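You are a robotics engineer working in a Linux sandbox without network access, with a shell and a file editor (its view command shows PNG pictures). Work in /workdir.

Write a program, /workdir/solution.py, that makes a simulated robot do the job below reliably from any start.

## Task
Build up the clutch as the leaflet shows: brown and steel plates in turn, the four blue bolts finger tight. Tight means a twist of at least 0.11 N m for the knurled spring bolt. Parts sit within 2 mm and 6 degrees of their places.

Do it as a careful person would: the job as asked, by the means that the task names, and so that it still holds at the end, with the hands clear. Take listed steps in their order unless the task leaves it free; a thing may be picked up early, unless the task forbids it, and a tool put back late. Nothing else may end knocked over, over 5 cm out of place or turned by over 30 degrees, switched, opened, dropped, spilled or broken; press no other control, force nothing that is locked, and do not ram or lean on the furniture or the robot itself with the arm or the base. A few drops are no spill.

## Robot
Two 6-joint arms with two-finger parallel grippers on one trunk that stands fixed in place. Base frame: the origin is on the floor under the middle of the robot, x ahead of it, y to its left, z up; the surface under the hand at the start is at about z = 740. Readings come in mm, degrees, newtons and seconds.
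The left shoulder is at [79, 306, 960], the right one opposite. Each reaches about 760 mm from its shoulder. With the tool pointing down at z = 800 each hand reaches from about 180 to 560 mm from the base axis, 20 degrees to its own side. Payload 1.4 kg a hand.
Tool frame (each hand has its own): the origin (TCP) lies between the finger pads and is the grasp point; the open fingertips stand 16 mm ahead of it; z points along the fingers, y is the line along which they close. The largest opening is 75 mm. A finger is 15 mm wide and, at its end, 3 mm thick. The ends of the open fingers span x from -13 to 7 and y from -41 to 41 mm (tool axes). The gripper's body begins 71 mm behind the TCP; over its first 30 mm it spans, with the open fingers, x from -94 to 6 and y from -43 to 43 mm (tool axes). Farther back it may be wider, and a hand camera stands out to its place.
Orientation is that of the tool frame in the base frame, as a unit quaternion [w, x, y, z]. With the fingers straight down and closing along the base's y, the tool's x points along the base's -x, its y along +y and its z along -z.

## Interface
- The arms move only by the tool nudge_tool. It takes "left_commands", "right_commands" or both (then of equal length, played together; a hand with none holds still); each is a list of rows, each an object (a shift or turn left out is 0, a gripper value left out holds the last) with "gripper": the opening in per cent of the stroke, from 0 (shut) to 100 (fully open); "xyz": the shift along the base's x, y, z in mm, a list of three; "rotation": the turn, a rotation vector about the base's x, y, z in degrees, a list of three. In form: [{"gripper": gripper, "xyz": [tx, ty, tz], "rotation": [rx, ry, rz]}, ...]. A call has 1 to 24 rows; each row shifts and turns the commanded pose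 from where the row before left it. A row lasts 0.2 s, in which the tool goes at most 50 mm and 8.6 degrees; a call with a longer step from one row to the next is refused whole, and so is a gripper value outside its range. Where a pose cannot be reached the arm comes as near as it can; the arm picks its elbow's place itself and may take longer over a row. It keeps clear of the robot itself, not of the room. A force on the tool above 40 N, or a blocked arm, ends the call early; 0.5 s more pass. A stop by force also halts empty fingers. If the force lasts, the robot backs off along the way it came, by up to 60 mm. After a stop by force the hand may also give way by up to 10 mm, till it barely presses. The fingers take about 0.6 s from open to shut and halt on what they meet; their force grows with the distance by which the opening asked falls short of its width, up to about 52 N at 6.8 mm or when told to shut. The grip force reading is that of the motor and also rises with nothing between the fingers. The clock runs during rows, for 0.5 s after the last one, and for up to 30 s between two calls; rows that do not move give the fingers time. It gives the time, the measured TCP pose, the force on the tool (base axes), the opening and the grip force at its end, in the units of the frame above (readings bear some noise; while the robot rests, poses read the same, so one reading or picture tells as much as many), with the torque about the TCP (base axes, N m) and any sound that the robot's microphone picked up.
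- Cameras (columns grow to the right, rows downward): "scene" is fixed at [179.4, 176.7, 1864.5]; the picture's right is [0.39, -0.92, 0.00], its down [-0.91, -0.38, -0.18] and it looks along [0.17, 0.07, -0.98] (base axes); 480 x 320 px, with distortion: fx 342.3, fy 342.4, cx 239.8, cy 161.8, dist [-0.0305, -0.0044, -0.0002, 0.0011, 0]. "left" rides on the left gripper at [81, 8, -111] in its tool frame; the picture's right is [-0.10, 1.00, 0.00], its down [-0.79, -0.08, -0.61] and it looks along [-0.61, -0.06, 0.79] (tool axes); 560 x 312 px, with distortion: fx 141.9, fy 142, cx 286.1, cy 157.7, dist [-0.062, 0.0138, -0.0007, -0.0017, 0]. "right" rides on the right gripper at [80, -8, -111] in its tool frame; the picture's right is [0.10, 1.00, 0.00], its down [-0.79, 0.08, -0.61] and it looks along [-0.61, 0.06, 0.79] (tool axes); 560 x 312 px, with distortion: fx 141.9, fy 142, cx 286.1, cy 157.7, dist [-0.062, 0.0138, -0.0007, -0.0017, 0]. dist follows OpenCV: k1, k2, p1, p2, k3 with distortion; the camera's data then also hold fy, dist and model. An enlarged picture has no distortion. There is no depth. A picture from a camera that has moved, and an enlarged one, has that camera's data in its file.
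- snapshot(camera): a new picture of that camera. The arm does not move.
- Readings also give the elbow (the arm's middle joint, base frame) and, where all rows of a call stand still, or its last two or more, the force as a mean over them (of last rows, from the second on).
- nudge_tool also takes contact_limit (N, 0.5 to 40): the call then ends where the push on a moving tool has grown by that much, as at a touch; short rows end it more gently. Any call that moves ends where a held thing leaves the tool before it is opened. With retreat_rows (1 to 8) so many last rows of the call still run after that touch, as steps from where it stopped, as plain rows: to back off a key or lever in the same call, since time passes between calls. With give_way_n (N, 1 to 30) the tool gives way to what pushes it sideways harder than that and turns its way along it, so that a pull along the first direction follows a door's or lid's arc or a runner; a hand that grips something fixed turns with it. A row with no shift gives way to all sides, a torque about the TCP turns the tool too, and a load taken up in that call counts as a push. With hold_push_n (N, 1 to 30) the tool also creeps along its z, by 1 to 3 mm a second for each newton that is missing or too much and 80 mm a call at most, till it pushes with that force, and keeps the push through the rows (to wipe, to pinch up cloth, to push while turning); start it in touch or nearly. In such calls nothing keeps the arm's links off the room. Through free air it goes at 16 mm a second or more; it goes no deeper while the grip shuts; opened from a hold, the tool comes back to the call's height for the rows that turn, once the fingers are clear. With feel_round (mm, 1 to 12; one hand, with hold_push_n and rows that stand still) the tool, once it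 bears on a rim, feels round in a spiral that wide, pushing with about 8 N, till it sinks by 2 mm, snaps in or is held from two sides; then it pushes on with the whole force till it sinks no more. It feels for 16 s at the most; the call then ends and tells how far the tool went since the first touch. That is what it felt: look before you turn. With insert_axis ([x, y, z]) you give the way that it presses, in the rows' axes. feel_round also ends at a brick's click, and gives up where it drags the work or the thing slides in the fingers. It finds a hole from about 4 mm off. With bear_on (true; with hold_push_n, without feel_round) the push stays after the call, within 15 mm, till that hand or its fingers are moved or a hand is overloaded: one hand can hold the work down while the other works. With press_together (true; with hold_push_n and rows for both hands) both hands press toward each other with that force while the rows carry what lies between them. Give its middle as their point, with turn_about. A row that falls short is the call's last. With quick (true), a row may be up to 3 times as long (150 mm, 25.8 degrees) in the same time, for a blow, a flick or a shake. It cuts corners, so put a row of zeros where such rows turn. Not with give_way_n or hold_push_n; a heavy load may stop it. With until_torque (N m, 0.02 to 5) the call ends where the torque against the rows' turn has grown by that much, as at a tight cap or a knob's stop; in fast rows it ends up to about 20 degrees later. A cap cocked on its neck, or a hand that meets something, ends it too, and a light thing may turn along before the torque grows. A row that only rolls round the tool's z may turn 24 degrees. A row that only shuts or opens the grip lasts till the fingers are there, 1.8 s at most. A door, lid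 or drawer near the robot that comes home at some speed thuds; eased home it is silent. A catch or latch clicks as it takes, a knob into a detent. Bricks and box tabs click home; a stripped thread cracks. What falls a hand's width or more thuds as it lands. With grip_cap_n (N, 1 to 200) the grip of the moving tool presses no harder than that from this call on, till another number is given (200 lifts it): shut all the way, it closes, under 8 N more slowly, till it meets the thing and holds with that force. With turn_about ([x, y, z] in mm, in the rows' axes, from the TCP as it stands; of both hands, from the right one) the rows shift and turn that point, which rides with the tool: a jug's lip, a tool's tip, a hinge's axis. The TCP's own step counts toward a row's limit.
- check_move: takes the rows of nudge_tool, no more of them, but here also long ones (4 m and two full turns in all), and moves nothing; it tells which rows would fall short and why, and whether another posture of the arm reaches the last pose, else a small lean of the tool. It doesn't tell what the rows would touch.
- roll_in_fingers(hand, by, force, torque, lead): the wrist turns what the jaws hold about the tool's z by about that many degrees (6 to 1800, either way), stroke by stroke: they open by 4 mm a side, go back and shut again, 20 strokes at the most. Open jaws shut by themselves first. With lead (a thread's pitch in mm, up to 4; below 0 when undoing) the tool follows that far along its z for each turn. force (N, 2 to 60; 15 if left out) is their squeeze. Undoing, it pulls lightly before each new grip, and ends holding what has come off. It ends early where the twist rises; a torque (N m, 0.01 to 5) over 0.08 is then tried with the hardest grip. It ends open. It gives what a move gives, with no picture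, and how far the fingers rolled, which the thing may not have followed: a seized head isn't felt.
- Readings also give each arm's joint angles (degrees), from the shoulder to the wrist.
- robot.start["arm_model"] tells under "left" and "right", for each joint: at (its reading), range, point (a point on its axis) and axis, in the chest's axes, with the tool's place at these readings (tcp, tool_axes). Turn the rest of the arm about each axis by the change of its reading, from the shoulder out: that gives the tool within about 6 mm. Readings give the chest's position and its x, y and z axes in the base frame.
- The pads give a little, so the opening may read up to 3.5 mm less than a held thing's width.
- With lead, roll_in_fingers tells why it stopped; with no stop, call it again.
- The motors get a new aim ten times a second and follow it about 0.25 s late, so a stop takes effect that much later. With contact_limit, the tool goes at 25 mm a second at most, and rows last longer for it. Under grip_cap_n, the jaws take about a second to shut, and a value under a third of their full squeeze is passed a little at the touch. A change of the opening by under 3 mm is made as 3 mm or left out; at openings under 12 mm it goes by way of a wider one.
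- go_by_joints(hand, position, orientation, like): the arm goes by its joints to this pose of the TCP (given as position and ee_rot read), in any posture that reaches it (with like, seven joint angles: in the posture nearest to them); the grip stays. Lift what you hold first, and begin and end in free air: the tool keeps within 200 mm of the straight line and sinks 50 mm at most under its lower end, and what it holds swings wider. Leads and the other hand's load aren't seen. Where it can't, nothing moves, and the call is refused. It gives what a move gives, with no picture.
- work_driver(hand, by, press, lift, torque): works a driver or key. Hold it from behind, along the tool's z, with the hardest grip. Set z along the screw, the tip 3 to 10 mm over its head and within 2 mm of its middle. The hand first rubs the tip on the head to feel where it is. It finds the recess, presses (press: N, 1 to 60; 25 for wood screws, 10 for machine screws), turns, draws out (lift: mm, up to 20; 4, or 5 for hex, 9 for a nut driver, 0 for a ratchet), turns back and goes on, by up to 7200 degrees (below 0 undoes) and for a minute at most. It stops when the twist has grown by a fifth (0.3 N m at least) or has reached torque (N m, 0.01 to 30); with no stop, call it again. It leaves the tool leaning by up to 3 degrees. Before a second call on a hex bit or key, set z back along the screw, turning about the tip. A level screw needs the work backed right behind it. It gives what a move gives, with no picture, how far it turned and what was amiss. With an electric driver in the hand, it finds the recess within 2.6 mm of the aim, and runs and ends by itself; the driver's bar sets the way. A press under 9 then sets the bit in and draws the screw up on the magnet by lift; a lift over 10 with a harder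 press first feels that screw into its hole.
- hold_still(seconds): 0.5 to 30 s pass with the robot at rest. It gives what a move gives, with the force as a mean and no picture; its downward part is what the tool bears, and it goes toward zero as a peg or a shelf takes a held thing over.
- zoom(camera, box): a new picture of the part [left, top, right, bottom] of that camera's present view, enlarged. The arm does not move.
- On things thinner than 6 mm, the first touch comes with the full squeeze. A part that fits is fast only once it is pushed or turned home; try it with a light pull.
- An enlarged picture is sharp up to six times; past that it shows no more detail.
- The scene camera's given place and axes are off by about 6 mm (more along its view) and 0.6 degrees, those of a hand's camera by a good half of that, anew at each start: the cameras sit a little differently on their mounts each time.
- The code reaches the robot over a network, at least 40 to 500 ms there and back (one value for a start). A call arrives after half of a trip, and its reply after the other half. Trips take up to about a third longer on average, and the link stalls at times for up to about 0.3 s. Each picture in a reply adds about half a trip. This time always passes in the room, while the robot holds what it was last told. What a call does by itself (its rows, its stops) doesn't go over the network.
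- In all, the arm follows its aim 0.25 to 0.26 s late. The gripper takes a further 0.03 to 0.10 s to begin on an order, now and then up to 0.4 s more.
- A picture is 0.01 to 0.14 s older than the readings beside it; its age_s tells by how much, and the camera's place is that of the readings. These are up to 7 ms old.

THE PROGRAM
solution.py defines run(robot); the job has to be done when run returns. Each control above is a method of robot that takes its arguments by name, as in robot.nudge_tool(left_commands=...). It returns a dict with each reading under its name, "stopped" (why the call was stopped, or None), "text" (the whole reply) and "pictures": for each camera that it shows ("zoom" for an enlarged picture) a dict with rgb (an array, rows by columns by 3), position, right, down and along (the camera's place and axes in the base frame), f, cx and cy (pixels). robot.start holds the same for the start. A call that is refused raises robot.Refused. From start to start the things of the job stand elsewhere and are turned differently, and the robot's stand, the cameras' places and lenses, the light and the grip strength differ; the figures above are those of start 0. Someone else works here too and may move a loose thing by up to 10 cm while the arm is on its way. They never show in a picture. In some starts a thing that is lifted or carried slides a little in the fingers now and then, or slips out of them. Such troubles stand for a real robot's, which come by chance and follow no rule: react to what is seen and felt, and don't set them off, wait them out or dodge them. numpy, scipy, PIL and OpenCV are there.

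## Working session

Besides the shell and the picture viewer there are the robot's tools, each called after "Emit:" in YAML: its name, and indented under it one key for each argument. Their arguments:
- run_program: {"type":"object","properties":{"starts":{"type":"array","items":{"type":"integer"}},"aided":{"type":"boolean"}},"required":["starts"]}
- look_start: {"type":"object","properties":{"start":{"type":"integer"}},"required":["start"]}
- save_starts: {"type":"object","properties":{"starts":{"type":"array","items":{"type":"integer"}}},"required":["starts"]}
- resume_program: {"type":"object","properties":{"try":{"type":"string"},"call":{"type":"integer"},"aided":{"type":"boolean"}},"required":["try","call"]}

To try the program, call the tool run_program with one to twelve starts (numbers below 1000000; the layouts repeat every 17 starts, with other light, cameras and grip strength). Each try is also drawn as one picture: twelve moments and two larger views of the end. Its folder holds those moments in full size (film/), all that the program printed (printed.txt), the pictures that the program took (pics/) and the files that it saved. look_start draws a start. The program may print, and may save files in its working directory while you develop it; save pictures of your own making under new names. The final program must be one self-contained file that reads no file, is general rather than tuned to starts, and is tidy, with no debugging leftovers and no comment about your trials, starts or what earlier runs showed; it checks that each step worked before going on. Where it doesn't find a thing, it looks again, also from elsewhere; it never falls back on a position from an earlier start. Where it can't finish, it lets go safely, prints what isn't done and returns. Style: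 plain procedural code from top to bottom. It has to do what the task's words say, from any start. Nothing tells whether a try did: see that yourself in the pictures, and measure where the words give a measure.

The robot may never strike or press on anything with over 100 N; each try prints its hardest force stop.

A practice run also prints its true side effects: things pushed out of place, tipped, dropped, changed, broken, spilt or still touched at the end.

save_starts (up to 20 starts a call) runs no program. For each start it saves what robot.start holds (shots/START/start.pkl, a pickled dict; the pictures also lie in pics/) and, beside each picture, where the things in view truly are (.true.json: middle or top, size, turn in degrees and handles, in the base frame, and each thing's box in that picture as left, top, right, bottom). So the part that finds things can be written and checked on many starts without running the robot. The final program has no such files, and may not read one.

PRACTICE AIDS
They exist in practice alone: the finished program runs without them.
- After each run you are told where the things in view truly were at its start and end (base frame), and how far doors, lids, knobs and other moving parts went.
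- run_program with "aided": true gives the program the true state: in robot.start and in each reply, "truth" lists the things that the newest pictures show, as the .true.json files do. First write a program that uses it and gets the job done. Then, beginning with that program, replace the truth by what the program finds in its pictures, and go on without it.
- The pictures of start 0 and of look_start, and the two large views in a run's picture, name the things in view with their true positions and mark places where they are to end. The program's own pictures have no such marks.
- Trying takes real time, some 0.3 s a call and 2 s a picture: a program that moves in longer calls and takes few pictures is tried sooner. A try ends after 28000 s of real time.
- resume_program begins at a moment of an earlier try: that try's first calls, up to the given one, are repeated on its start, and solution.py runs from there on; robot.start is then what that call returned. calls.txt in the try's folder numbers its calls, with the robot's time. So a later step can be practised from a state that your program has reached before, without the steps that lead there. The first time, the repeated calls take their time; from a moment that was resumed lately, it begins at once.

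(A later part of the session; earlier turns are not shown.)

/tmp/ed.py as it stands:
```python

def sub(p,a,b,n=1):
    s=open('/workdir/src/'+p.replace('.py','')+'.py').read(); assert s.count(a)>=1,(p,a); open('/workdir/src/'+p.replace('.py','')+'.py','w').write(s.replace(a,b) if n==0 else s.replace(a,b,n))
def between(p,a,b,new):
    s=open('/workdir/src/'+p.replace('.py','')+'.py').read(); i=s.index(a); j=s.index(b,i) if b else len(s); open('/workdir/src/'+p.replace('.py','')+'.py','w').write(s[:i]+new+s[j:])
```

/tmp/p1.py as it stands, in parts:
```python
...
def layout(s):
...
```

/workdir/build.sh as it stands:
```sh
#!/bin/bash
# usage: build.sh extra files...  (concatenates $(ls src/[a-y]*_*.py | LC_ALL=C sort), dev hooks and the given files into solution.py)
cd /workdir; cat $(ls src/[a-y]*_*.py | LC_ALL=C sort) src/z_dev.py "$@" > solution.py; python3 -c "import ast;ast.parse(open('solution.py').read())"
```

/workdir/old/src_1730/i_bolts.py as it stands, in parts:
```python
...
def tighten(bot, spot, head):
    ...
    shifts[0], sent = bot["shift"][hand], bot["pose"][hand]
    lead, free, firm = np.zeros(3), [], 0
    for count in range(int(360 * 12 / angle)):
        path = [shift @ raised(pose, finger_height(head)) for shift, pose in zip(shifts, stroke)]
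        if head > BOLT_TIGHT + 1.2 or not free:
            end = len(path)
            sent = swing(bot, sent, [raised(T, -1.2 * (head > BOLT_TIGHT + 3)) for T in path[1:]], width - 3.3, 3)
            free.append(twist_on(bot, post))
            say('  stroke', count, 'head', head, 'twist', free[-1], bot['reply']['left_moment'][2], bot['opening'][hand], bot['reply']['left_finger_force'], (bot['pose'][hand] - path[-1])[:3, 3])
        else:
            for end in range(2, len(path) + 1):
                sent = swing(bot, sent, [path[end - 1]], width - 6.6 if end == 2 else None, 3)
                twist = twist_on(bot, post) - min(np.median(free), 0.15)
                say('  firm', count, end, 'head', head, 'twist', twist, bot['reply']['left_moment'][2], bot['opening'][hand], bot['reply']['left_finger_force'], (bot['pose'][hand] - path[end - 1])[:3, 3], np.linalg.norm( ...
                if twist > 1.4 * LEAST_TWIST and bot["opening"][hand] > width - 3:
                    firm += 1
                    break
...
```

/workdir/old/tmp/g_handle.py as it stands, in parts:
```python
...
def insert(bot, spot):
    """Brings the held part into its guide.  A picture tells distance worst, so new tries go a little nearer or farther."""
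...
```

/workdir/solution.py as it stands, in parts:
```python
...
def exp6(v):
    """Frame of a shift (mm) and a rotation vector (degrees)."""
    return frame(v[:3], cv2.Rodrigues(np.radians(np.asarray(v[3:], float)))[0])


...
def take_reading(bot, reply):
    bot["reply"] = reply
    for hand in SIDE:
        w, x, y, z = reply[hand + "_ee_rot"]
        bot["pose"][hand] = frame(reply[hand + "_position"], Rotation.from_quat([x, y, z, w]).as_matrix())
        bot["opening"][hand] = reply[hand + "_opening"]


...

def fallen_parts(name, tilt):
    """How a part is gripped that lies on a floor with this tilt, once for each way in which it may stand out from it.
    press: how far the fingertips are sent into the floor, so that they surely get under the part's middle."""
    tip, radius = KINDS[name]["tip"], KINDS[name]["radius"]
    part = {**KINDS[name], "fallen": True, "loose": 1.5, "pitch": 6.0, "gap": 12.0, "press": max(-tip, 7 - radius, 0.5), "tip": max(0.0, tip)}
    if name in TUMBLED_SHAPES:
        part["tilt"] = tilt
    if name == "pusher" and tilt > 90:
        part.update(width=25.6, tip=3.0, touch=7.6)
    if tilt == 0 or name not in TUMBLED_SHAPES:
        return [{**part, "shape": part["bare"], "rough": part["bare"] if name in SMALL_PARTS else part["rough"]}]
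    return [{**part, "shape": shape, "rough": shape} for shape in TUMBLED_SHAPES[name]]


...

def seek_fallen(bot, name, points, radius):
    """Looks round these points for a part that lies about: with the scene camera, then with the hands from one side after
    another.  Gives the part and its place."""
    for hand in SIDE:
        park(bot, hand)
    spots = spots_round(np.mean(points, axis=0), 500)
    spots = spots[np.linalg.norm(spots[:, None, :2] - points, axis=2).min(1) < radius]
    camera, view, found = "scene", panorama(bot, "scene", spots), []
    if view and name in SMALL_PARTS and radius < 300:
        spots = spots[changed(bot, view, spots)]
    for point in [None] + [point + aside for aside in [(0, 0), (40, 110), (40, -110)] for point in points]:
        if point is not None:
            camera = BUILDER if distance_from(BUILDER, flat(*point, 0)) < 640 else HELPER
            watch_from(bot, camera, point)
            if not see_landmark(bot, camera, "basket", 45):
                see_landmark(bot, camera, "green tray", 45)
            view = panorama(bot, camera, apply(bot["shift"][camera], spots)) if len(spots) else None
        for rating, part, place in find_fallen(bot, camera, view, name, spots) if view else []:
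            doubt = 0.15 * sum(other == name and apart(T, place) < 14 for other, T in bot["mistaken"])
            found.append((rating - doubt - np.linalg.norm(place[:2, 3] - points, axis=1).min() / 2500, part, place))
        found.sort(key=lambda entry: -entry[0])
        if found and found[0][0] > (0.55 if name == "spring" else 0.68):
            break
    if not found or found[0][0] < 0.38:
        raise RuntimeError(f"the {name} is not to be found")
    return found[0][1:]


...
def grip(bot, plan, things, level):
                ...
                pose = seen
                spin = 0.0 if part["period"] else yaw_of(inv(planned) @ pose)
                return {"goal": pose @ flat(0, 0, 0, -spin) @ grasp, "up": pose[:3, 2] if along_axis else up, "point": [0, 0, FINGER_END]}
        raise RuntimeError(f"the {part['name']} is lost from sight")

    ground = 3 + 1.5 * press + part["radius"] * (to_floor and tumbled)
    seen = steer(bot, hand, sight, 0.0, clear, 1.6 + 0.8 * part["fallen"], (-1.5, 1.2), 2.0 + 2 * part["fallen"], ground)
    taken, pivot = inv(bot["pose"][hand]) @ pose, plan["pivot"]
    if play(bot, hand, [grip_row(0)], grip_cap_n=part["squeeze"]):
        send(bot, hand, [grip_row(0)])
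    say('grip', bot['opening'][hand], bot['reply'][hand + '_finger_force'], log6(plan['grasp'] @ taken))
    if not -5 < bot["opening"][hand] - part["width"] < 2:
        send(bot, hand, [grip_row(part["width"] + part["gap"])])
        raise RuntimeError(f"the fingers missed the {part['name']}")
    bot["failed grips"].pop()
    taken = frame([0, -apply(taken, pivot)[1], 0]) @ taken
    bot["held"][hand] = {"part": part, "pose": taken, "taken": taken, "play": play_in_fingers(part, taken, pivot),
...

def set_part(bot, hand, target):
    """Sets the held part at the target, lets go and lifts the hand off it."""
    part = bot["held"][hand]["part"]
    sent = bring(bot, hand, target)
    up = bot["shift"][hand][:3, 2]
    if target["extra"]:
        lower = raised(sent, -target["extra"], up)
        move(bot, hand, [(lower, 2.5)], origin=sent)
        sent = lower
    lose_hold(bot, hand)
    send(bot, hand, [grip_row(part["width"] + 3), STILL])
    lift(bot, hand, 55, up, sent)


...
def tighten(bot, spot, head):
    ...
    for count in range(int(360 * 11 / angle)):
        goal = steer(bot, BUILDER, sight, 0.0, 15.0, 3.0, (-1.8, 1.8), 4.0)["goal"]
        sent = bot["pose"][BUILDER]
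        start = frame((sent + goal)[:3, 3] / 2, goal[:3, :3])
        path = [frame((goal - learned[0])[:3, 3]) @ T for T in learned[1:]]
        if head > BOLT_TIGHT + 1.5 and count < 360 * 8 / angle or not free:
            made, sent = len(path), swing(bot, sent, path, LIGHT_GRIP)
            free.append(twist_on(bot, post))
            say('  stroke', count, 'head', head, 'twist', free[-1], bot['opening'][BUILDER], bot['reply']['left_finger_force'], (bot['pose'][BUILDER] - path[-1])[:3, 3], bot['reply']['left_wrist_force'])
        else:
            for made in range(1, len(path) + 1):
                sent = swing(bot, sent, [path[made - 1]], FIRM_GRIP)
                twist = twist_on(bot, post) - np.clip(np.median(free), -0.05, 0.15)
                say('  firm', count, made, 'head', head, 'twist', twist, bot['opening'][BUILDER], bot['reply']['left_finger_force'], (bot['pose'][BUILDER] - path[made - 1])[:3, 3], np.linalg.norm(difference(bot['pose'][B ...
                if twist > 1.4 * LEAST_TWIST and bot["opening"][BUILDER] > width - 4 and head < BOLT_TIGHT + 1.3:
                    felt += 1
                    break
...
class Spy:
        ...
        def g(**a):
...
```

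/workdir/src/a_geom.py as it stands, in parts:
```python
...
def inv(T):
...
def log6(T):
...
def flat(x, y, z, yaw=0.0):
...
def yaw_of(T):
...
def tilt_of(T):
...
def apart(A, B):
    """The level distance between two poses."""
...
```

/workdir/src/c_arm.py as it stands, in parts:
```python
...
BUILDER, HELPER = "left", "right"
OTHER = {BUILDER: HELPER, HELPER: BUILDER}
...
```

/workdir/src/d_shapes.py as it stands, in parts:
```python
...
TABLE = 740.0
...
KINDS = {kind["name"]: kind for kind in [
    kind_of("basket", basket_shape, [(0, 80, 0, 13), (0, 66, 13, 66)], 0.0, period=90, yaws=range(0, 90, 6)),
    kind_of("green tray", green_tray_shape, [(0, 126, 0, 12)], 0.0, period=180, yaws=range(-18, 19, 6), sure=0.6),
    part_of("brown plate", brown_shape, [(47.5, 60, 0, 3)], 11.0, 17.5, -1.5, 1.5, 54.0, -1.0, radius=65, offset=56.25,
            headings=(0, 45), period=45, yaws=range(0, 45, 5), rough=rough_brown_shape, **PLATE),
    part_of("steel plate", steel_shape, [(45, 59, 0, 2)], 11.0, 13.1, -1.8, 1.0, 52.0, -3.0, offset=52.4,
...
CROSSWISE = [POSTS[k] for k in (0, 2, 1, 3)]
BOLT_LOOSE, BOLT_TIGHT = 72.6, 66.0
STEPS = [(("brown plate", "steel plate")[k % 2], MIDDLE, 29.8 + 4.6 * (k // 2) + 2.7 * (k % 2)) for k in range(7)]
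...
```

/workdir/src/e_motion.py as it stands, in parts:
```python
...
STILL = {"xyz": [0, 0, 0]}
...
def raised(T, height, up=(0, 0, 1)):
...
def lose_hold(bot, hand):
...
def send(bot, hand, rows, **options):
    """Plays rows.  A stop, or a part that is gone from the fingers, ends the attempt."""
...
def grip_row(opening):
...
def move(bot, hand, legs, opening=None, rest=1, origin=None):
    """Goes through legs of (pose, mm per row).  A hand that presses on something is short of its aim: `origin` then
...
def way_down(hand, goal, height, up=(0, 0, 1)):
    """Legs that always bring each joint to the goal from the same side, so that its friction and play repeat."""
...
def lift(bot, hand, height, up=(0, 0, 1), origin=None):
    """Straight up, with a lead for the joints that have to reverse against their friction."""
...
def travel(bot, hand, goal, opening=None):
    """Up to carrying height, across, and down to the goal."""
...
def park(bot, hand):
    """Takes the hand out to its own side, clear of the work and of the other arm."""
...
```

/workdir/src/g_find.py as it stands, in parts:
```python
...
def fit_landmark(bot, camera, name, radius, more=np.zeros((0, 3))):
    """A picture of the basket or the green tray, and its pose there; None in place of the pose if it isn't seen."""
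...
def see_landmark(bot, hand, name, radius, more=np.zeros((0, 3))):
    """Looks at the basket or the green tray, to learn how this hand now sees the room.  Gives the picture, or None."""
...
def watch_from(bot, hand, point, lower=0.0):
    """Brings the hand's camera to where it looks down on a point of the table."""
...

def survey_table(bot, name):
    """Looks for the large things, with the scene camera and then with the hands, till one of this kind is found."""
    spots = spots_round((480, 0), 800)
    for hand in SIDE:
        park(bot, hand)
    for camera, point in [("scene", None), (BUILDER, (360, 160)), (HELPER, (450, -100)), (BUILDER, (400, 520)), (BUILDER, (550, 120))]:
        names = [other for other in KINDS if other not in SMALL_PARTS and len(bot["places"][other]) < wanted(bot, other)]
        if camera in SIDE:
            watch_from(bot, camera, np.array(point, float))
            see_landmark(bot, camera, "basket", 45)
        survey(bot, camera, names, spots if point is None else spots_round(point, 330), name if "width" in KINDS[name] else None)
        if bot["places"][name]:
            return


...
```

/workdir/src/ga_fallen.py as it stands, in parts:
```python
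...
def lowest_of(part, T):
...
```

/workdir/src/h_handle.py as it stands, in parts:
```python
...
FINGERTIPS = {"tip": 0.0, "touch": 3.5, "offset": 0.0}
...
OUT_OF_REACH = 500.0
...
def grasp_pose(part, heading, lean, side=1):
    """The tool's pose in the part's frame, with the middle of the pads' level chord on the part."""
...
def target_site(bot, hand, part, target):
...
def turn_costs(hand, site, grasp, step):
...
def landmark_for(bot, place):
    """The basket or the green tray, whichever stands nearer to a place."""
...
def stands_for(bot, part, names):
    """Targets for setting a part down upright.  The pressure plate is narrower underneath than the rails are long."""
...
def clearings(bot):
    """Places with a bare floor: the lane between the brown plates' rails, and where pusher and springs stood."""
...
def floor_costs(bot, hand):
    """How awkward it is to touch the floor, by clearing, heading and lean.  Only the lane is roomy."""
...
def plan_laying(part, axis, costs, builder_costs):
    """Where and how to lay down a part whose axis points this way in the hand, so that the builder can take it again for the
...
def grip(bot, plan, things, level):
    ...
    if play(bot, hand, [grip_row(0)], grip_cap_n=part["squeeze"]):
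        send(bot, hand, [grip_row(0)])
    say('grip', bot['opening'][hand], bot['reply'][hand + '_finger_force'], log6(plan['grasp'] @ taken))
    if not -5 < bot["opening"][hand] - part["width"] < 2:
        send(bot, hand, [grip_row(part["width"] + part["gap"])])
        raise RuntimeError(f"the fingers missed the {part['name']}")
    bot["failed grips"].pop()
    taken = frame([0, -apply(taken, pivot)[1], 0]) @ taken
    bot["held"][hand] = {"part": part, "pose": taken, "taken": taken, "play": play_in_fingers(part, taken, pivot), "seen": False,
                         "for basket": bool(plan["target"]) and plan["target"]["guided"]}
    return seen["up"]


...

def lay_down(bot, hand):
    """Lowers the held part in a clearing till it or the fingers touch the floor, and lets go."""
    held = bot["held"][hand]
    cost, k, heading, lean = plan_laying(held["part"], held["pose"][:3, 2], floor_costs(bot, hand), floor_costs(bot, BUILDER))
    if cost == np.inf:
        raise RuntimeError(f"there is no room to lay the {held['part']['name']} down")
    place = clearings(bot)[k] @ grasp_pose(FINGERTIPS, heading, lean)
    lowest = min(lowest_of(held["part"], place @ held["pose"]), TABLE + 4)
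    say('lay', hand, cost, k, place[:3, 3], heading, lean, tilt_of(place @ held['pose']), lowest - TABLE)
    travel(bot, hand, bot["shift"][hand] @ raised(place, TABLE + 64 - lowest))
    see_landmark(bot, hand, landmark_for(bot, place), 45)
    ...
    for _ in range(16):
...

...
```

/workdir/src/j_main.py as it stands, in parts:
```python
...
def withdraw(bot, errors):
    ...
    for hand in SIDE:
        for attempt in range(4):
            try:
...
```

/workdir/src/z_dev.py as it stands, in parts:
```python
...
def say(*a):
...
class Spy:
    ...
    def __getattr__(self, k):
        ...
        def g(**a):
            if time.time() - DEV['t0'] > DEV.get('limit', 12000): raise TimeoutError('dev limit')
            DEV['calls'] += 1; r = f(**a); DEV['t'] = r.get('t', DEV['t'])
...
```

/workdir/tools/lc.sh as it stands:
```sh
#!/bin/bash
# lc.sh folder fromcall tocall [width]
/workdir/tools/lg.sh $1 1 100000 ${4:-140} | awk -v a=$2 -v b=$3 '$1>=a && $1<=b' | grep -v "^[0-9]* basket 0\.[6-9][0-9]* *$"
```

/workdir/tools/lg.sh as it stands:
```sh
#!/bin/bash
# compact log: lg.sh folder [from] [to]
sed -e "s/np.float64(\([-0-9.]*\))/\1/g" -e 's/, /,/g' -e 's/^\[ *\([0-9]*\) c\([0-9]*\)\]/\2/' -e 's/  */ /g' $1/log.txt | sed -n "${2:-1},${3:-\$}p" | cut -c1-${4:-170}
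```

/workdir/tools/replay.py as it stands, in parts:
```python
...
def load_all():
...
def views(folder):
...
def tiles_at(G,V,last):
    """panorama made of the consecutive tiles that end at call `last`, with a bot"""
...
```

```bash
cd /workdir && cat > /tmp/b4.py <<'EOF'
import sys,pickle,glob,json,re,numpy as np
sys.path.insert(0,'/workdir/tools')
from replay import *
G=load_all()
for s in [102,104,105,107,109,111,112,116,117,118,106]:
    d='runs/034_start%d'%s
    fs=sorted(glob.glob(d+'/bot*.pkl'),key=lambda p:int(re.findall(r'bot(\d+)',p)[0]))
    b=[pickle.load(open(f,'rb')) for f in fs[:9]]; b=[x for x in b if x['places']['green tray']] or b; b=b[0]
    lay=s%17
    sys.argv=sys.argv[:1]
    if 'layout' not in globals(): exec(open('/tmp/p1.py').read().split("if __name__")[0])
    T=layout(lay)['places']
    err=lambda n,P:[ (P[:2,3]-min(T[n],key=lambda Q:G['apart'](P,Q))[:2,3]).round(0).tolist()]
    print(s,'scene',b['pose']['scene'][:3,3].round(),'basket',err('basket',b['places']['basket'][0]),'tray',[err('green tray',P) for P in b['places']['green tray']],
      'steel',[err('steel plate',P) for P in b['places']['steel plate']+[P for n,P in b['vacated'] if n=='steel plate']],'red',[err('pressure plate',P) for P in b['places']['pressure plate']])
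EOF
python3 /tmp/b4.py; tools/lc.sh runs/034_start109 437 470
```

```text
102 scene [  76.  123. 1829.] basket [[1.0, -12.0]] tray [[[3.0, -13.0]]] steel [[[1.0, -13.0]], [[1.0, -13.0]], [[1.0, -13.0]]] red [[[2.0, -13.0]]]
104 scene [ 165. -136. 1809.] basket [[5.0, 3.0]] tray [[[5.0, 4.0]]] steel [[[3.0, 3.0]], [[2.0, 3.0]], [[2.0, 4.0]]] red [[[1.0, 3.0]]]
105 scene [  20.  114. 1827.] basket [[-6.0, 1.0]] tray [[[-4.0, -0.0]]] steel [[[-3.0, 0.0]], [[-4.0, 1.0]], [[-3.0, 1.0]]] red [[[-3.0, 2.0]]]
107 scene [ 154.  121. 1868.] basket [[10.0, -3.0]] tray [[[12.0, -4.0]]] steel [[[12.0, -4.0]], [[12.0, -3.0]], [[13.0, -3.0]]] red [[[13.0, -2.0]]]
109 scene [  21.  983. 1064.] basket [[17.0, -14.0]] tray [[[35.0, -51.0]]] steel [[[17.0, -15.0]], [[17.0, -16.0]]] red []
111 scene [ 189. -101. 1826.] basket [[-8.0, -5.0]] tray [[[-6.0, -3.0]]] steel [[[-8.0, -4.0]], [[-9.0, -4.0]], [[-9.0, -4.0]]] red [[[-9.0, -4.0]]]
112 scene [  78. 1252. 1563.] basket [[-16.0, -5.0]] tray [[[-15.0, -10.0]]] steel [[[-18.0, -2.0]], [[-19.0, 1.0]], [[-19.0, -2.0]]] red [[[-19.0, -3.0]]]
116 scene [ 124.  143. 1861.] basket [[8.0, -1.0]] tray [[[9.0, -3.0]]] steel [[[10.0, -2.0]], [[10.0, -1.0]], [[12.0, -2.0]]] red [[[12.0, -1.0]]]
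117 scene [ 164.  359. 1832.] basket [[-1.0, 2.0]] tray [[[1.0, 0.0]]] steel [[[-1.0, 3.0]], [[-1.0, 3.0]], [[-1.0, 3.0]]] red [[[-0.0, 3.0]]]
118 scene [ 348.  -64. 1865.] basket [[7.0, 2.0]] tray [[[7.0, 2.0]]] steel [[[7.0, 3.0]], [[6.0, 2.0]], [[6.0, 3.0]]] red [[[6.0, 3.0]]]
106 scene [ 298. -171. 1839.] basket [[-6.0, -10.0]] tray [[[-5.0, -11.0]]] steel [[[-5.0, -11.0]], [[-5.0, -11.0]], [[-5.0, -11.0]]] red [[[-5.0, -10.0]]]
437 find right {'pressure': (1,[0.98,0.23])}
437 plan right pressure plate [371.0,-117.0,751.0] w 23.8 head 9 lean 14 12 cost 2 18
439 find right {'pressure': (1,[0.95,0.94])}
439 found pressure plate [-18.06,-8.65,-7.39,-0.73,0.71,-0.02] 1.02 1 False
439 plan right pressure plate [371.0,-117.0,751.0] w 23.8 head 4 lean 10 8 cost 4 15
442 part 0.98 [-2.54,3.6,-0.52,0.38,0.31,0.16]
442 steer 0.0 aside [3.07,-3.34,0.2] above 19.92 turn 0.62 pressed 0.0
444 part 0.98 [0.18,1.23,-0.31,0.37,0.1,0.03]
444 steer 0.0 aside [-0.47,-1.15,0.03] above -0.74 turn 0.24 pressed 0.0
445 grip 23.1 58.8 [0.8,1.04,0.74,0.1,-0.13,0.18]
446 bring right pressure plate 0 2.59 [34.23,31.68,109.18,29.89,92.56,-0.05]
448 green tray 0.87 ([-19.44,45.18,3.83,0.6,0.31,1.54],1.0)
449 held 0.92 [0.16,-0.24,0.46,-0.23,0.05,-0.14] 23.1
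451 green tray 0.79 
452 held 0.93 [0.15,-0.14,0.49,-0.13,0.08,-0.06] 23.1
452 steer 3.5 aside [-0.36,-5.04,0.11] above 10.77 turn 0.75 pressed 0.0
454 green tray 0.78 
455 held 0.92 [0.18,-0.13,0.43,-0.11,0.07,-0.02] 23.1
455 steer 3.5 aside [0.47,0.04,0.01] above 3.38 turn 0.74 pressed 0.0
457 green tray 0.81 
457 lower 0.0 aside [-0.6,-0.1,-0.02] above 0.45 turn 0.78 [-2.6,-1.6,2.7]
460 plan left pressure plate [565.0,117.0,806.0] w 23.8 head -51 lean 24 24 cost 4 48
465 find left {'pressure': (0,[0.34,0.27])}
465 TROUBLE pressure plate RuntimeError the pressure plate is not where it was seen
470 basket 0.86 ([0.42,-0.79,7.5,-0.06,-0.57,-0.05],1.0)
470 landmark basket [10.04,-23.0,0.0,0.0,0.0,-0.05]
```

```bash
cd /workdir && cat > /tmp/e5.py <<'EOF'
exec(open('/tmp/ed.py').read())
sub('g_find','''def survey_table(bot, name):''','''def check_tray(bot):
    """A low scene camera may misplace the shallow green tray, so the builder's camera sets it right against the basket."""
    noted = bot["places"]["green tray"][0]
    watch_from(bot, BUILDER, noted[:2, 3])
    pose = fit_landmark(bot, BUILDER, "green tray", 70)[1] if see_landmark(bot, BUILDER, "basket", 45) else None
    if pose is not None:
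        seen = inv(bot["shift"][BUILDER]) @ pose
        say('   tray check', log6(inv(noted) @ seen))
        if apart(seen, noted) > 8 or abs(yaw_of(inv(noted) @ seen)) > 2.5:
            bot["places"]["green tray"] = [flat(*seen[:2, 3], TABLE, yaw_of(seen))]


def survey_table(bot, name):''')
sub('g_find','''name if "width" in KINDS[name] else None)
''','''name if "width" in KINDS[name] else None)
        if camera == "scene" and "green tray" in names and bot["places"]["green tray"] and bot["places"]["basket"]:
            check_tray(bot)
''')
between('h_handle','def lay_down','','''def touch_down(bot, hand):
    """Lowers the hand till the held part or the fingers rest on something, and lets go."""
    width, sent = bot["held"][hand]["part"]["width"], bot["pose"][hand]
    for _ in range(16):
        lower = raised(sent, -4)
        move(bot, hand, [(lower, 2)], origin=sent)
        sent = lower
        say('   sink', (bot["pose"][hand] - sent)[:3, 3], bot['reply'][hand + '_wrist_force'])
        if (bot["pose"][hand] - sent)[2, 3] > 4.5:
            break
    lose_hold(bot, hand)
    send(bot, hand, [grip_row(width + 8), STILL])
    lift(bot, hand, 60, origin=sent)


def lay_down(bot, hand):
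    """Lays the held part down in a clearing."""
    held = bot["held"][hand]
    cost, k, heading, lean = plan_laying(held["part"], held["pose"][:3, 2], floor_costs(bot, hand), floor_costs(bot, BUILDER))
    if cost == np.inf:
        raise RuntimeError(f"there is no room to lay the {held['part']['name']} down")
    place = clearings(bot)[k] @ grasp_pose(FINGERTIPS, heading, lean)
    lowest = min(lowest_of(held["part"], place @ held["pose"]), TABLE + 4)
    say('lay', hand, cost, k, place[:3, 3], heading, lean, tilt_of(place @ held['pose']), lowest - TABLE)
    travel(bot, hand, bot["shift"][hand] @ raised(place, TABLE + 64 - lowest))
    see_landmark(bot, hand, landmark_for(bot, place), 45)
    move(bot, hand, way_down(hand, bot["shift"][hand] @ raised(place, TABLE + 30 - lowest), 20))
    touch_down(bot, hand)


def put_back(bot, hand):
    """Takes the held part back to where it was gripped."""
    origin = bot["held"][hand]["origin"]
    travel(bot, hand, raised(origin, 45))
    move(bot, hand, way_down(hand, raised(origin, 16), 20))
    touch_down(bot, hand)


def put_away(bot, hand):
    """Sets what the hand holds down where it can be taken again, each time in another way."""
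    held, part = bot["held"][hand], bot["held"][hand]["part"]
    stands = [stand for stand in stands_for(bot, part, part["stands"])
              if min(turn_costs(hand, target_site(bot, hand, part, stand), inv(held["pose"]), part["period"] or 5).values()) < OUT_OF_REACH]
    ways = [partial(set_down, stand=stand) for stand in stands[:2]] + [lay_down, put_back]
    held["ways tried"] += 1
    park(bot, OTHER[hand])
    ways[(held["ways tried"] - 1) % len(ways)](bot, hand)
''')
sub('h_handle','''"seen": False,
                         "for basket": bool(plan["target"]) and plan["target"]["guided"]}''','''"seen": False,
                         "for basket": bool(plan["target"]) and plan["target"]["guided"], "origin": bot["pose"][hand], "ways tried": 0}''')
sub('j_main','for attempt in range(4):','for attempt in range(6):')
EOF
python3 /tmp/e5.py; cat > /tmp/b5.py <<'EOF'
import sys; sys.argv=sys.argv[:1]; exec(open('/tmp/p1.py').read().split("if __name__")[0])
for s in [102,104,105,107,109,111,112,116,117,118,106]:
    d='runs/034_start%d'%s; V=views(d)
    c=[v for v in V if v['hand']=='left' and any(l.startswith('find left') and 'push rod' in l and 'spring' in l for l in v['log'])]
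    if not c: print(s,'none'); continue
    bot,view=tiles_at(G,V,c[0]['call'])
    # shift before the tray look
    first=[v for v in V if v['call']<c[0]['call'] and any(l.startswith('green tray') for l in v['log'])][-1]
    bot['shift']={'left':np.eye(4)}; bot['last shift']={}
    f=0.45; im=cv2.resize(view['image'],None,fx=f,fy=f,interpolation=cv2.INTER_AREA)
    view={**view,'image':G['softened'](im),'f':view['f']*f,'centre':(view['centre']+.5)*f-.5}
    G['look']=lambda b,c,p: {**view,'slopes':{}}; G['watch_from']=lambda *a:None
    out=[]; G['say']=lambda *a: out.append(a)
    T=layout(s%17)['places']; old=bot['places']['green tray'][0]
    bot['places']=dict(bot['places']); t=time.time(); G['check_tray'](bot)
    rel=lambda P: (P-bot['places']['basket'][0]-T['green tray'][0]+T['basket'][0])[:2,3].round(1).tolist()+[round(G['wrap'](G['yaw_of'](P)-G['yaw_of'](T['green tray'][0]),180),1)]
    print(s,[(a[0].strip(),np.round(a[1],2).tolist()) for a in out],'old',rel(old),'new',rel(bot['places']['green tray'][0]),round(time.time()-t,1))
EOF
python3 /tmp/b5.py
```

```text
102 [('basket', 0.95), ('green tray', 0.99), ('tray check', [-1.89, -0.7, 1.1, 0.14, 0.34, -0.26])] old [1.5, -0.9, np.float64(0.4)] new [1.5, -0.9, np.float64(0.4)] 0.4
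104 [('basket', 0.81), ('green tray', 0.9), ('tray check', [-0.42, 0.17, -0.54, -0.48, 0.44, -0.15])] old [0.1, 1.4, np.float64(-0.1)] new [0.1, 1.4, np.float64(-0.1)] 0.8
105 [('basket', 0.95), ('green tray', 0.99), ('tray check', [-2.18, 0.01, 0.53, -0.17, 0.76, 0.08])] old [2.3, -1.2, np.float64(0.4)] new [2.3, -1.2, np.float64(0.4)] 0.0
107 [('basket', 0.95), ('green tray', 1.0), ('tray check', [-1.36, -0.01, 1.11, -0.02, 0.4, -0.2])] old [1.6, -1.3, np.float64(0.4)] new [1.6, -1.3, np.float64(0.4)] 0.4
109 [('basket', 0.81), ('green tray', 1.0), ('tray check', [-18.7, 37.09, 0.45, -0.18, 0.6, 1.31])] old [18.7, -37.0, np.float64(-0.8)] new [-0.2, -0.1, np.float64(0.6)] 0.5
111 [('basket', 0.82), ('green tray', 0.85), ('tray check', [0.06, -0.22, -1.11, -0.21, 0.54, -0.35])] old [2.2, 2.4, np.float64(0.0)] new [2.2, 2.4, np.float64(0.0)] 0.8
112 [('basket', 0.95), ('green tray', 1.0), ('tray check', [-1.45, 6.45, 0.63, -0.2, 0.18, -0.0])] old [1.1, -4.9, np.float64(-0.3)] new [1.1, -4.9, np.float64(-0.3)] 0.2
116 [('basket', 0.88), ('green tray', 1.0), ('tray check', [-0.88, 0.18, -0.2, -0.19, 0.48, 0.21])] old [0.5, -2.3, np.float64(0.1)] new [0.5, -2.3, np.float64(0.1)] 0.2
117 [('basket', 0.89), ('green tray', 0.93), ('tray check', [-1.37, 1.08, -0.36, -0.18, 1.65, 0.46])] old [2.4, -2.0, np.float64(-0.3)] new [2.4, -2.0, np.float64(-0.3)] 0.9
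118 [('basket', 0.92), ('green tray', 0.95), ('tray check', [-2.24, 0.53, 0.82, -0.18, 0.36, -0.16])] old [0.8, 0.1, np.float64(-0.0)] new [0.8, 0.1, np.float64(-0.0)] 0.8
106 [('basket', 0.83), ('green tray', 0.92), ('tray check', [-2.24, 0.28, 1.87, 0.02, 0.59, -0.08])] old [0.8, -0.3, np.float64(0.1)] new [0.8, -0.3, np.float64(0.1)] 0.8
```

```bash
cd /workdir && sed -i 's/if apart(seen, noted) > 8 or abs(yaw_of(inv(noted) @ seen)) > 2.5:/if apart(seen, noted) > 4 or abs(yaw_of(inv(noted) @ seen)) > 1.5:/' src/g_find.py && ./build.sh && (python3 -m pyflakes solution.py || echo nopyflakes) ; ls tools; sed -n 1,60p tools/fake.py
```

```text
nopyflakes
bl.sh
dev.py
fake.py
lc.sh
lg.sh
mont.py
plot.py
pz.py
replay.py
shares.py
vn.py
import sys; sys.path.insert(0,'/workdir/tools')
from replay import *
def mosaic(path, scale=1.0):
    """all tiles on one pinhole canvas"""
    tiles=pickle.load(open(path,'rb')); f=np.median([t['f'] for t in tiles])*scale
    ims=[cv2.imdecode(t['png'],1) for t in tiles]; h,w=ims[0].shape[:2]
    lo=np.min([[-t['cx']/t['f'],-t['cy']/t['f']] for t in tiles],0); hi=np.max([[(w-t['cx'])/t['f'],(h-t['cy'])/t['f']] for t in tiles],0)
    W,H=((hi-lo)*f).astype(int); c=-lo*f
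    out=np.zeros((H,W,3),np.uint8); mask=np.zeros((H,W),np.uint8)
    for t,im in zip(tiles,ims):
        s=f/t['f']; M=np.array([[s,0,c[0]-s*t['cx']],[0,s,c[1]-s*t['cy']]])
        o=cv2.warpAffine(im,M,(W,H),flags=cv2.INTER_CUBIC,borderMode=cv2.BORDER_REPLICATE); m=cv2.warpAffine(np.ones((h,w),np.uint8),M,(W,H),flags=cv2.INTER_NEAREST)>0
        out[m]=o[m]; mask[m]=1
    return dict(rgb=out,mask=mask,f=f,cx=c[0],cy=c[1],**{k:tiles[0][k] for k in('position','right','down','along')},tiles=tiles,size=(w,h))

class Fake:
    """replays the 36 recorded tiles"""
    def __init__(s,folder,cam):
        s.tiles=pickle.load(open('%s/%s.pkl'%(folder,cam),'rb')); s.n=0
    def zoom(s,camera,box):
        s.n+=1; t=min(s.tiles,key=lambda t:np.abs(np.array(t['box'])-box).sum())
        return {'pictures':{'zoom':{**t,'rgb':cv2.imdecode(t['png'],1)}}}
def fake_bot(G,s,cam):
    folder='/workdir/runs/025_start%d'%s
    t,p=pickle.load(open(folder+'/truth.pkl','rb')); t=t['things'] if isinstance(t,dict) else t
    t2,p2,b=pickle.load(open(folder+'/hand.pkl','rb'))
    b.update(robot=Fake(folder,cam),places={n:[] for n in G['KINDS']},shift=dict.fromkeys(('scene','left','right'),np.eye(4))); b['pose']['scene']=cam_of(p); b['mount']['scene']=b['given mount']['scene']=np.eye(4)
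    import json
    T={}
    for f in glob.glob('/workdir/shots/%d/pics/*.true.json'%s):
        u=json.load(open(f)); t=t+(u['things'] if isinstance(u,dict) else u)
    t=list({(x['name'],tuple(x['centre'][:2])):x for x in t}.values())
    c=lambda w:[np.array(x['centre'][:2]) for x in t if w in x['name'] and 'tray' not in x['name']]
    P=c('pusher')[0]; u=(P-c('washer')[0])/2; v=np.array([u[1],-u[0]])/52
    W={'basket':c('basket'),'brown plate':c('brown'),'steel plate':c('steel'),'pressure plate':c('red pres'),'push rod':[P+u],'pusher':[P],'needle bearing':[P-u],'washer':[P-2*u],
       'spring':c('clutch spring'),'bolt':[P+u*(1-k)+44*v for k in range(4)],'green tray':[P-u/2+44*v]}
    if len(W['spring'])<4: W['spring'].append(P-2*u+88*v)
    return b,W,[x for x in t if 'basket' in x['name']][0]['yaw']+90
STARTS=(0,3,4,7,8,9,10,12,13,14,16)
python3.13: No module named pyflakes
```

```bash
cd /workdir && cat > tools/lint.py <<'EOF'
import sys,ast,dis,builtins,inspect,types
p=sys.argv[1] if len(sys.argv)>1 else '/workdir/solution.py'
src=open(p).read(); G={}; code=compile(src,p,'exec'); exec(code,G)
used=set()
def walk(c):
    for i in dis.get_instructions(c):
        if i.opname in('LOAD_GLOBAL','LOAD_NAME'):
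            used.add(i.argval)
            if i.argval not in G and not hasattr(builtins,i.argval): print('undefined',i.argval,'in',c.co_name)
    for k in c.co_consts:
        if isinstance(k,types.CodeType): walk(k)
walk(code)
print('unused globals',[n for n in G if n not in used and not n.startswith('__') and n!='run'])
tree=ast.parse(src)
for f in [n for n in ast.walk(tree) if isinstance(n,ast.FunctionDef)]:
    stores={n.id for n in ast.walk(f) if isinstance(n,ast.Name) and isinstance(n.ctx,ast.Store)}|{a.arg for a in f.args.args}
    loads={n.id for n in ast.walk(f) if isinstance(n,ast.Name) and isinstance(n.ctx,ast.Load)}
    if stores-loads-{'_'}: print('unused local',f.name,stores-loads-{'_'})
    sh=[s for s in stores if s in G and callable(G[s])]
    if sh: print('shadows',f.name,sh)
for n in ast.walk(tree):
    if isinstance(n,ast.Call) and isinstance(n.func,ast.Name) and isinstance(G.get(n.func.id),types.FunctionType) and not any(isinstance(a,ast.Starred) for a in n.args) and all(k.arg for k in n.keywords):
        try: inspect.signature(G[n.func.id]).bind(*n.args,**{k.arg:0 for k in n.keywords})
        except TypeError as e: print('line',n.lineno,n.func.id,e)
print('longest line',max(map(len,src.split('\n'))),'lines',src.count('\n'))
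EOF
python3 tools/lint.py; cat > /tmp/mock.py <<'EOF'
# control-flow test with an ideal kinematic robot and ideal vision
import sys; LAY=[int(a) for a in sys.argv[1:]]; sys.argv=sys.argv[:1]; exec(open('/tmp/p1.py').read().split("if __name__")[0])
from scipy.spatial.transform import Rotation
import pickle
class R:
    Refused=KeyError
    def __init__(s):
        s.start=pickle.load(open('/workdir/shots/0/start.pkl','rb')); s.r={k:v for k,v in s.start.items() if k!='pictures'}; s.r.update(stopped=None,text=''); s.n=0; s.width=0; s.tw=0
    def nudge_tool(s,left_commands=None,right_commands=None,**o):
        s.n+=1; s.r=dict(s.r)
        for h,rows in (('left',left_commands),('right',right_commands)):
            assert rows is None or len(rows)<=24
            for row in rows or []:
                assert np.linalg.norm(row.get('xyz',[0]))<=50 and np.linalg.norm(row.get('rotation',[0]))<=8.6
                s.r[h+'_position']=list(np.add(s.r[h+'_position'],row.get('xyz',0)))
                w,x,y,z=s.r[h+'_ee_rot']; q=(Rotation.from_rotvec(row.get('rotation',[0,0,0]),degrees=True)*Rotation.from_quat([x,y,z,w])).as_quat(); s.r[h+'_ee_rot']=[q[3],*q[:3]]
                if 'gripper' in row: s.r[h+'_opening']=row['gripper']*.75 or s.width-1
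        s.r['left_moment']=[0,0,0.3*(o.get('grip_cap_n')==40)]; s.r['left_wrist_force']=[0,0,0]
        return s.r
    def hold_still(s,seconds): return s.r
for lay in LAY:
    robot=R(); G['say']=lambda *a: print(*a) if a[0] in('stroke','lay') else None
    bot=G['connect'](robot); L=layout(lay); bot['places']=L['places']
    def see_landmark(b,h,n,r,more=None): return {'x':1}
    def look_round(b,h,part,place): robot.width=part['width']; return part,place,[],True
    H={'h':72.6}
    def bolt_height(b,post,g): return float(np.clip(g[0] if len(g)==3 else 72.6,66,73))
    G.update(see_landmark=see_landmark,look=lambda *a:{'camera':np.eye(4)},look_round=look_round,search=lambda v,s,p,*a:(p,1.0),check_held=lambda *a:None,bolt_height=bolt_height,sits=lambda *a:True,
             done_hook=lambda *a:None,trouble_hook=lambda b,n,t:print('TROUBLE',repr(t)),fit_landmark=lambda *a:(None,None))
    if lay%2==0:
        sp=G['set_part']; cnt={'n':0}
        def failing(b,h,t):
            cnt['n']+=1
            if 3<=cnt['n']<=7 or 22<=cnt['n']<=25: raise RuntimeError('mock')
            return sp(b,h,t)
        G['set_part']=failing
        G['seek_fallen']=lambda b,n,p,r:(G['fallen_parts'](n,0)[0],flat(*b['loose'][:2],744))
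    t=time.time(); G['build'](bot,(RuntimeError,)); print(lay,robot.n,time.time()-t)
    if lay%2==0: G['set_part']=sp
EOF
python3 /tmp/mock.py 9 16
```

```text
unused globals ['BOLT_LOOSE', 'ERRORS', 'resume']
shadows edges_in_view ['keep']
shadows shifted_poses ['pick']
shadows inverse ['swing']
unused local brown_shape {'eye'}
unused local rough_brown_shape {'eye'}
unused local steel_shape {'eye'}
shadows hang_of ['lift']
shadows swing_room ['swing']
unused local done_hook {'spot'}
longest line 352 lines 2269
stroke 62 52 60 60
stroke 62 48 64 64
stroke 62 44 68 68
stroke 62 52 56 56
The clutch is built up and its four bolts are tight.
9 511 14.833470344543457
brown plate: mock
TROUBLE RuntimeError('mock')
brown plate: mock
TROUBLE RuntimeError('mock')
brown plate: mock
TROUBLE RuntimeError('mock')
brown plate: mock
TROUBLE RuntimeError('mock')
brown plate: mock
TROUBLE RuntimeError('mock')
spring: mock
TROUBLE RuntimeError('mock')
spring: mock
TROUBLE RuntimeError('mock')
spring: mock
TROUBLE RuntimeError('mock')
lay left 166.69271248801311 2 [478.5        349.2791941  760.26110311] 90 -35 87.00005432946865 3.4257270583740365
spring: mock
TROUBLE RuntimeError('mock')
stroke 55 56 36 36
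stroke 62 56 36 36
stroke 62 56 44 44
stroke 47 56 32 32
The clutch is built up and its four bolts are tight.
16 610 9.738849639892578
```

```bash
cd /workdir && sed -i "s/DEV.get('limit', 12000)/DEV.get('limit', 10800)/" src/z_dev.py && sed -i 's/^BOLT_LOOSE, BOLT_TIGHT = 72.6, 66.0/BOLT_TIGHT = 66.0/' src/d_shapes.py && ./build.sh && python3 tools/lint.py && cp -r src old/src_B; df -h /workdir | tail -1; du -sh runs; free -m
```

```text
unused globals ['ERRORS', 'resume']
shadows edges_in_view ['keep']
shadows shifted_poses ['pick']
shadows inverse ['swing']
unused local brown_shape {'eye'}
unused local rough_brown_shape {'eye'}
unused local steel_shape {'eye'}
shadows hang_of ['lift']
shadows swing_room ['swing']
unused local done_hook {'spot'}
longest line 352 lines 2269
/dev/vda        252G  9.3G   72G  12% /
7.6G	runs
               total        used        free      shared  buff/cache   available
Mem:            3984         428        3326          13         522        3556
Swap:              0           0           0
```

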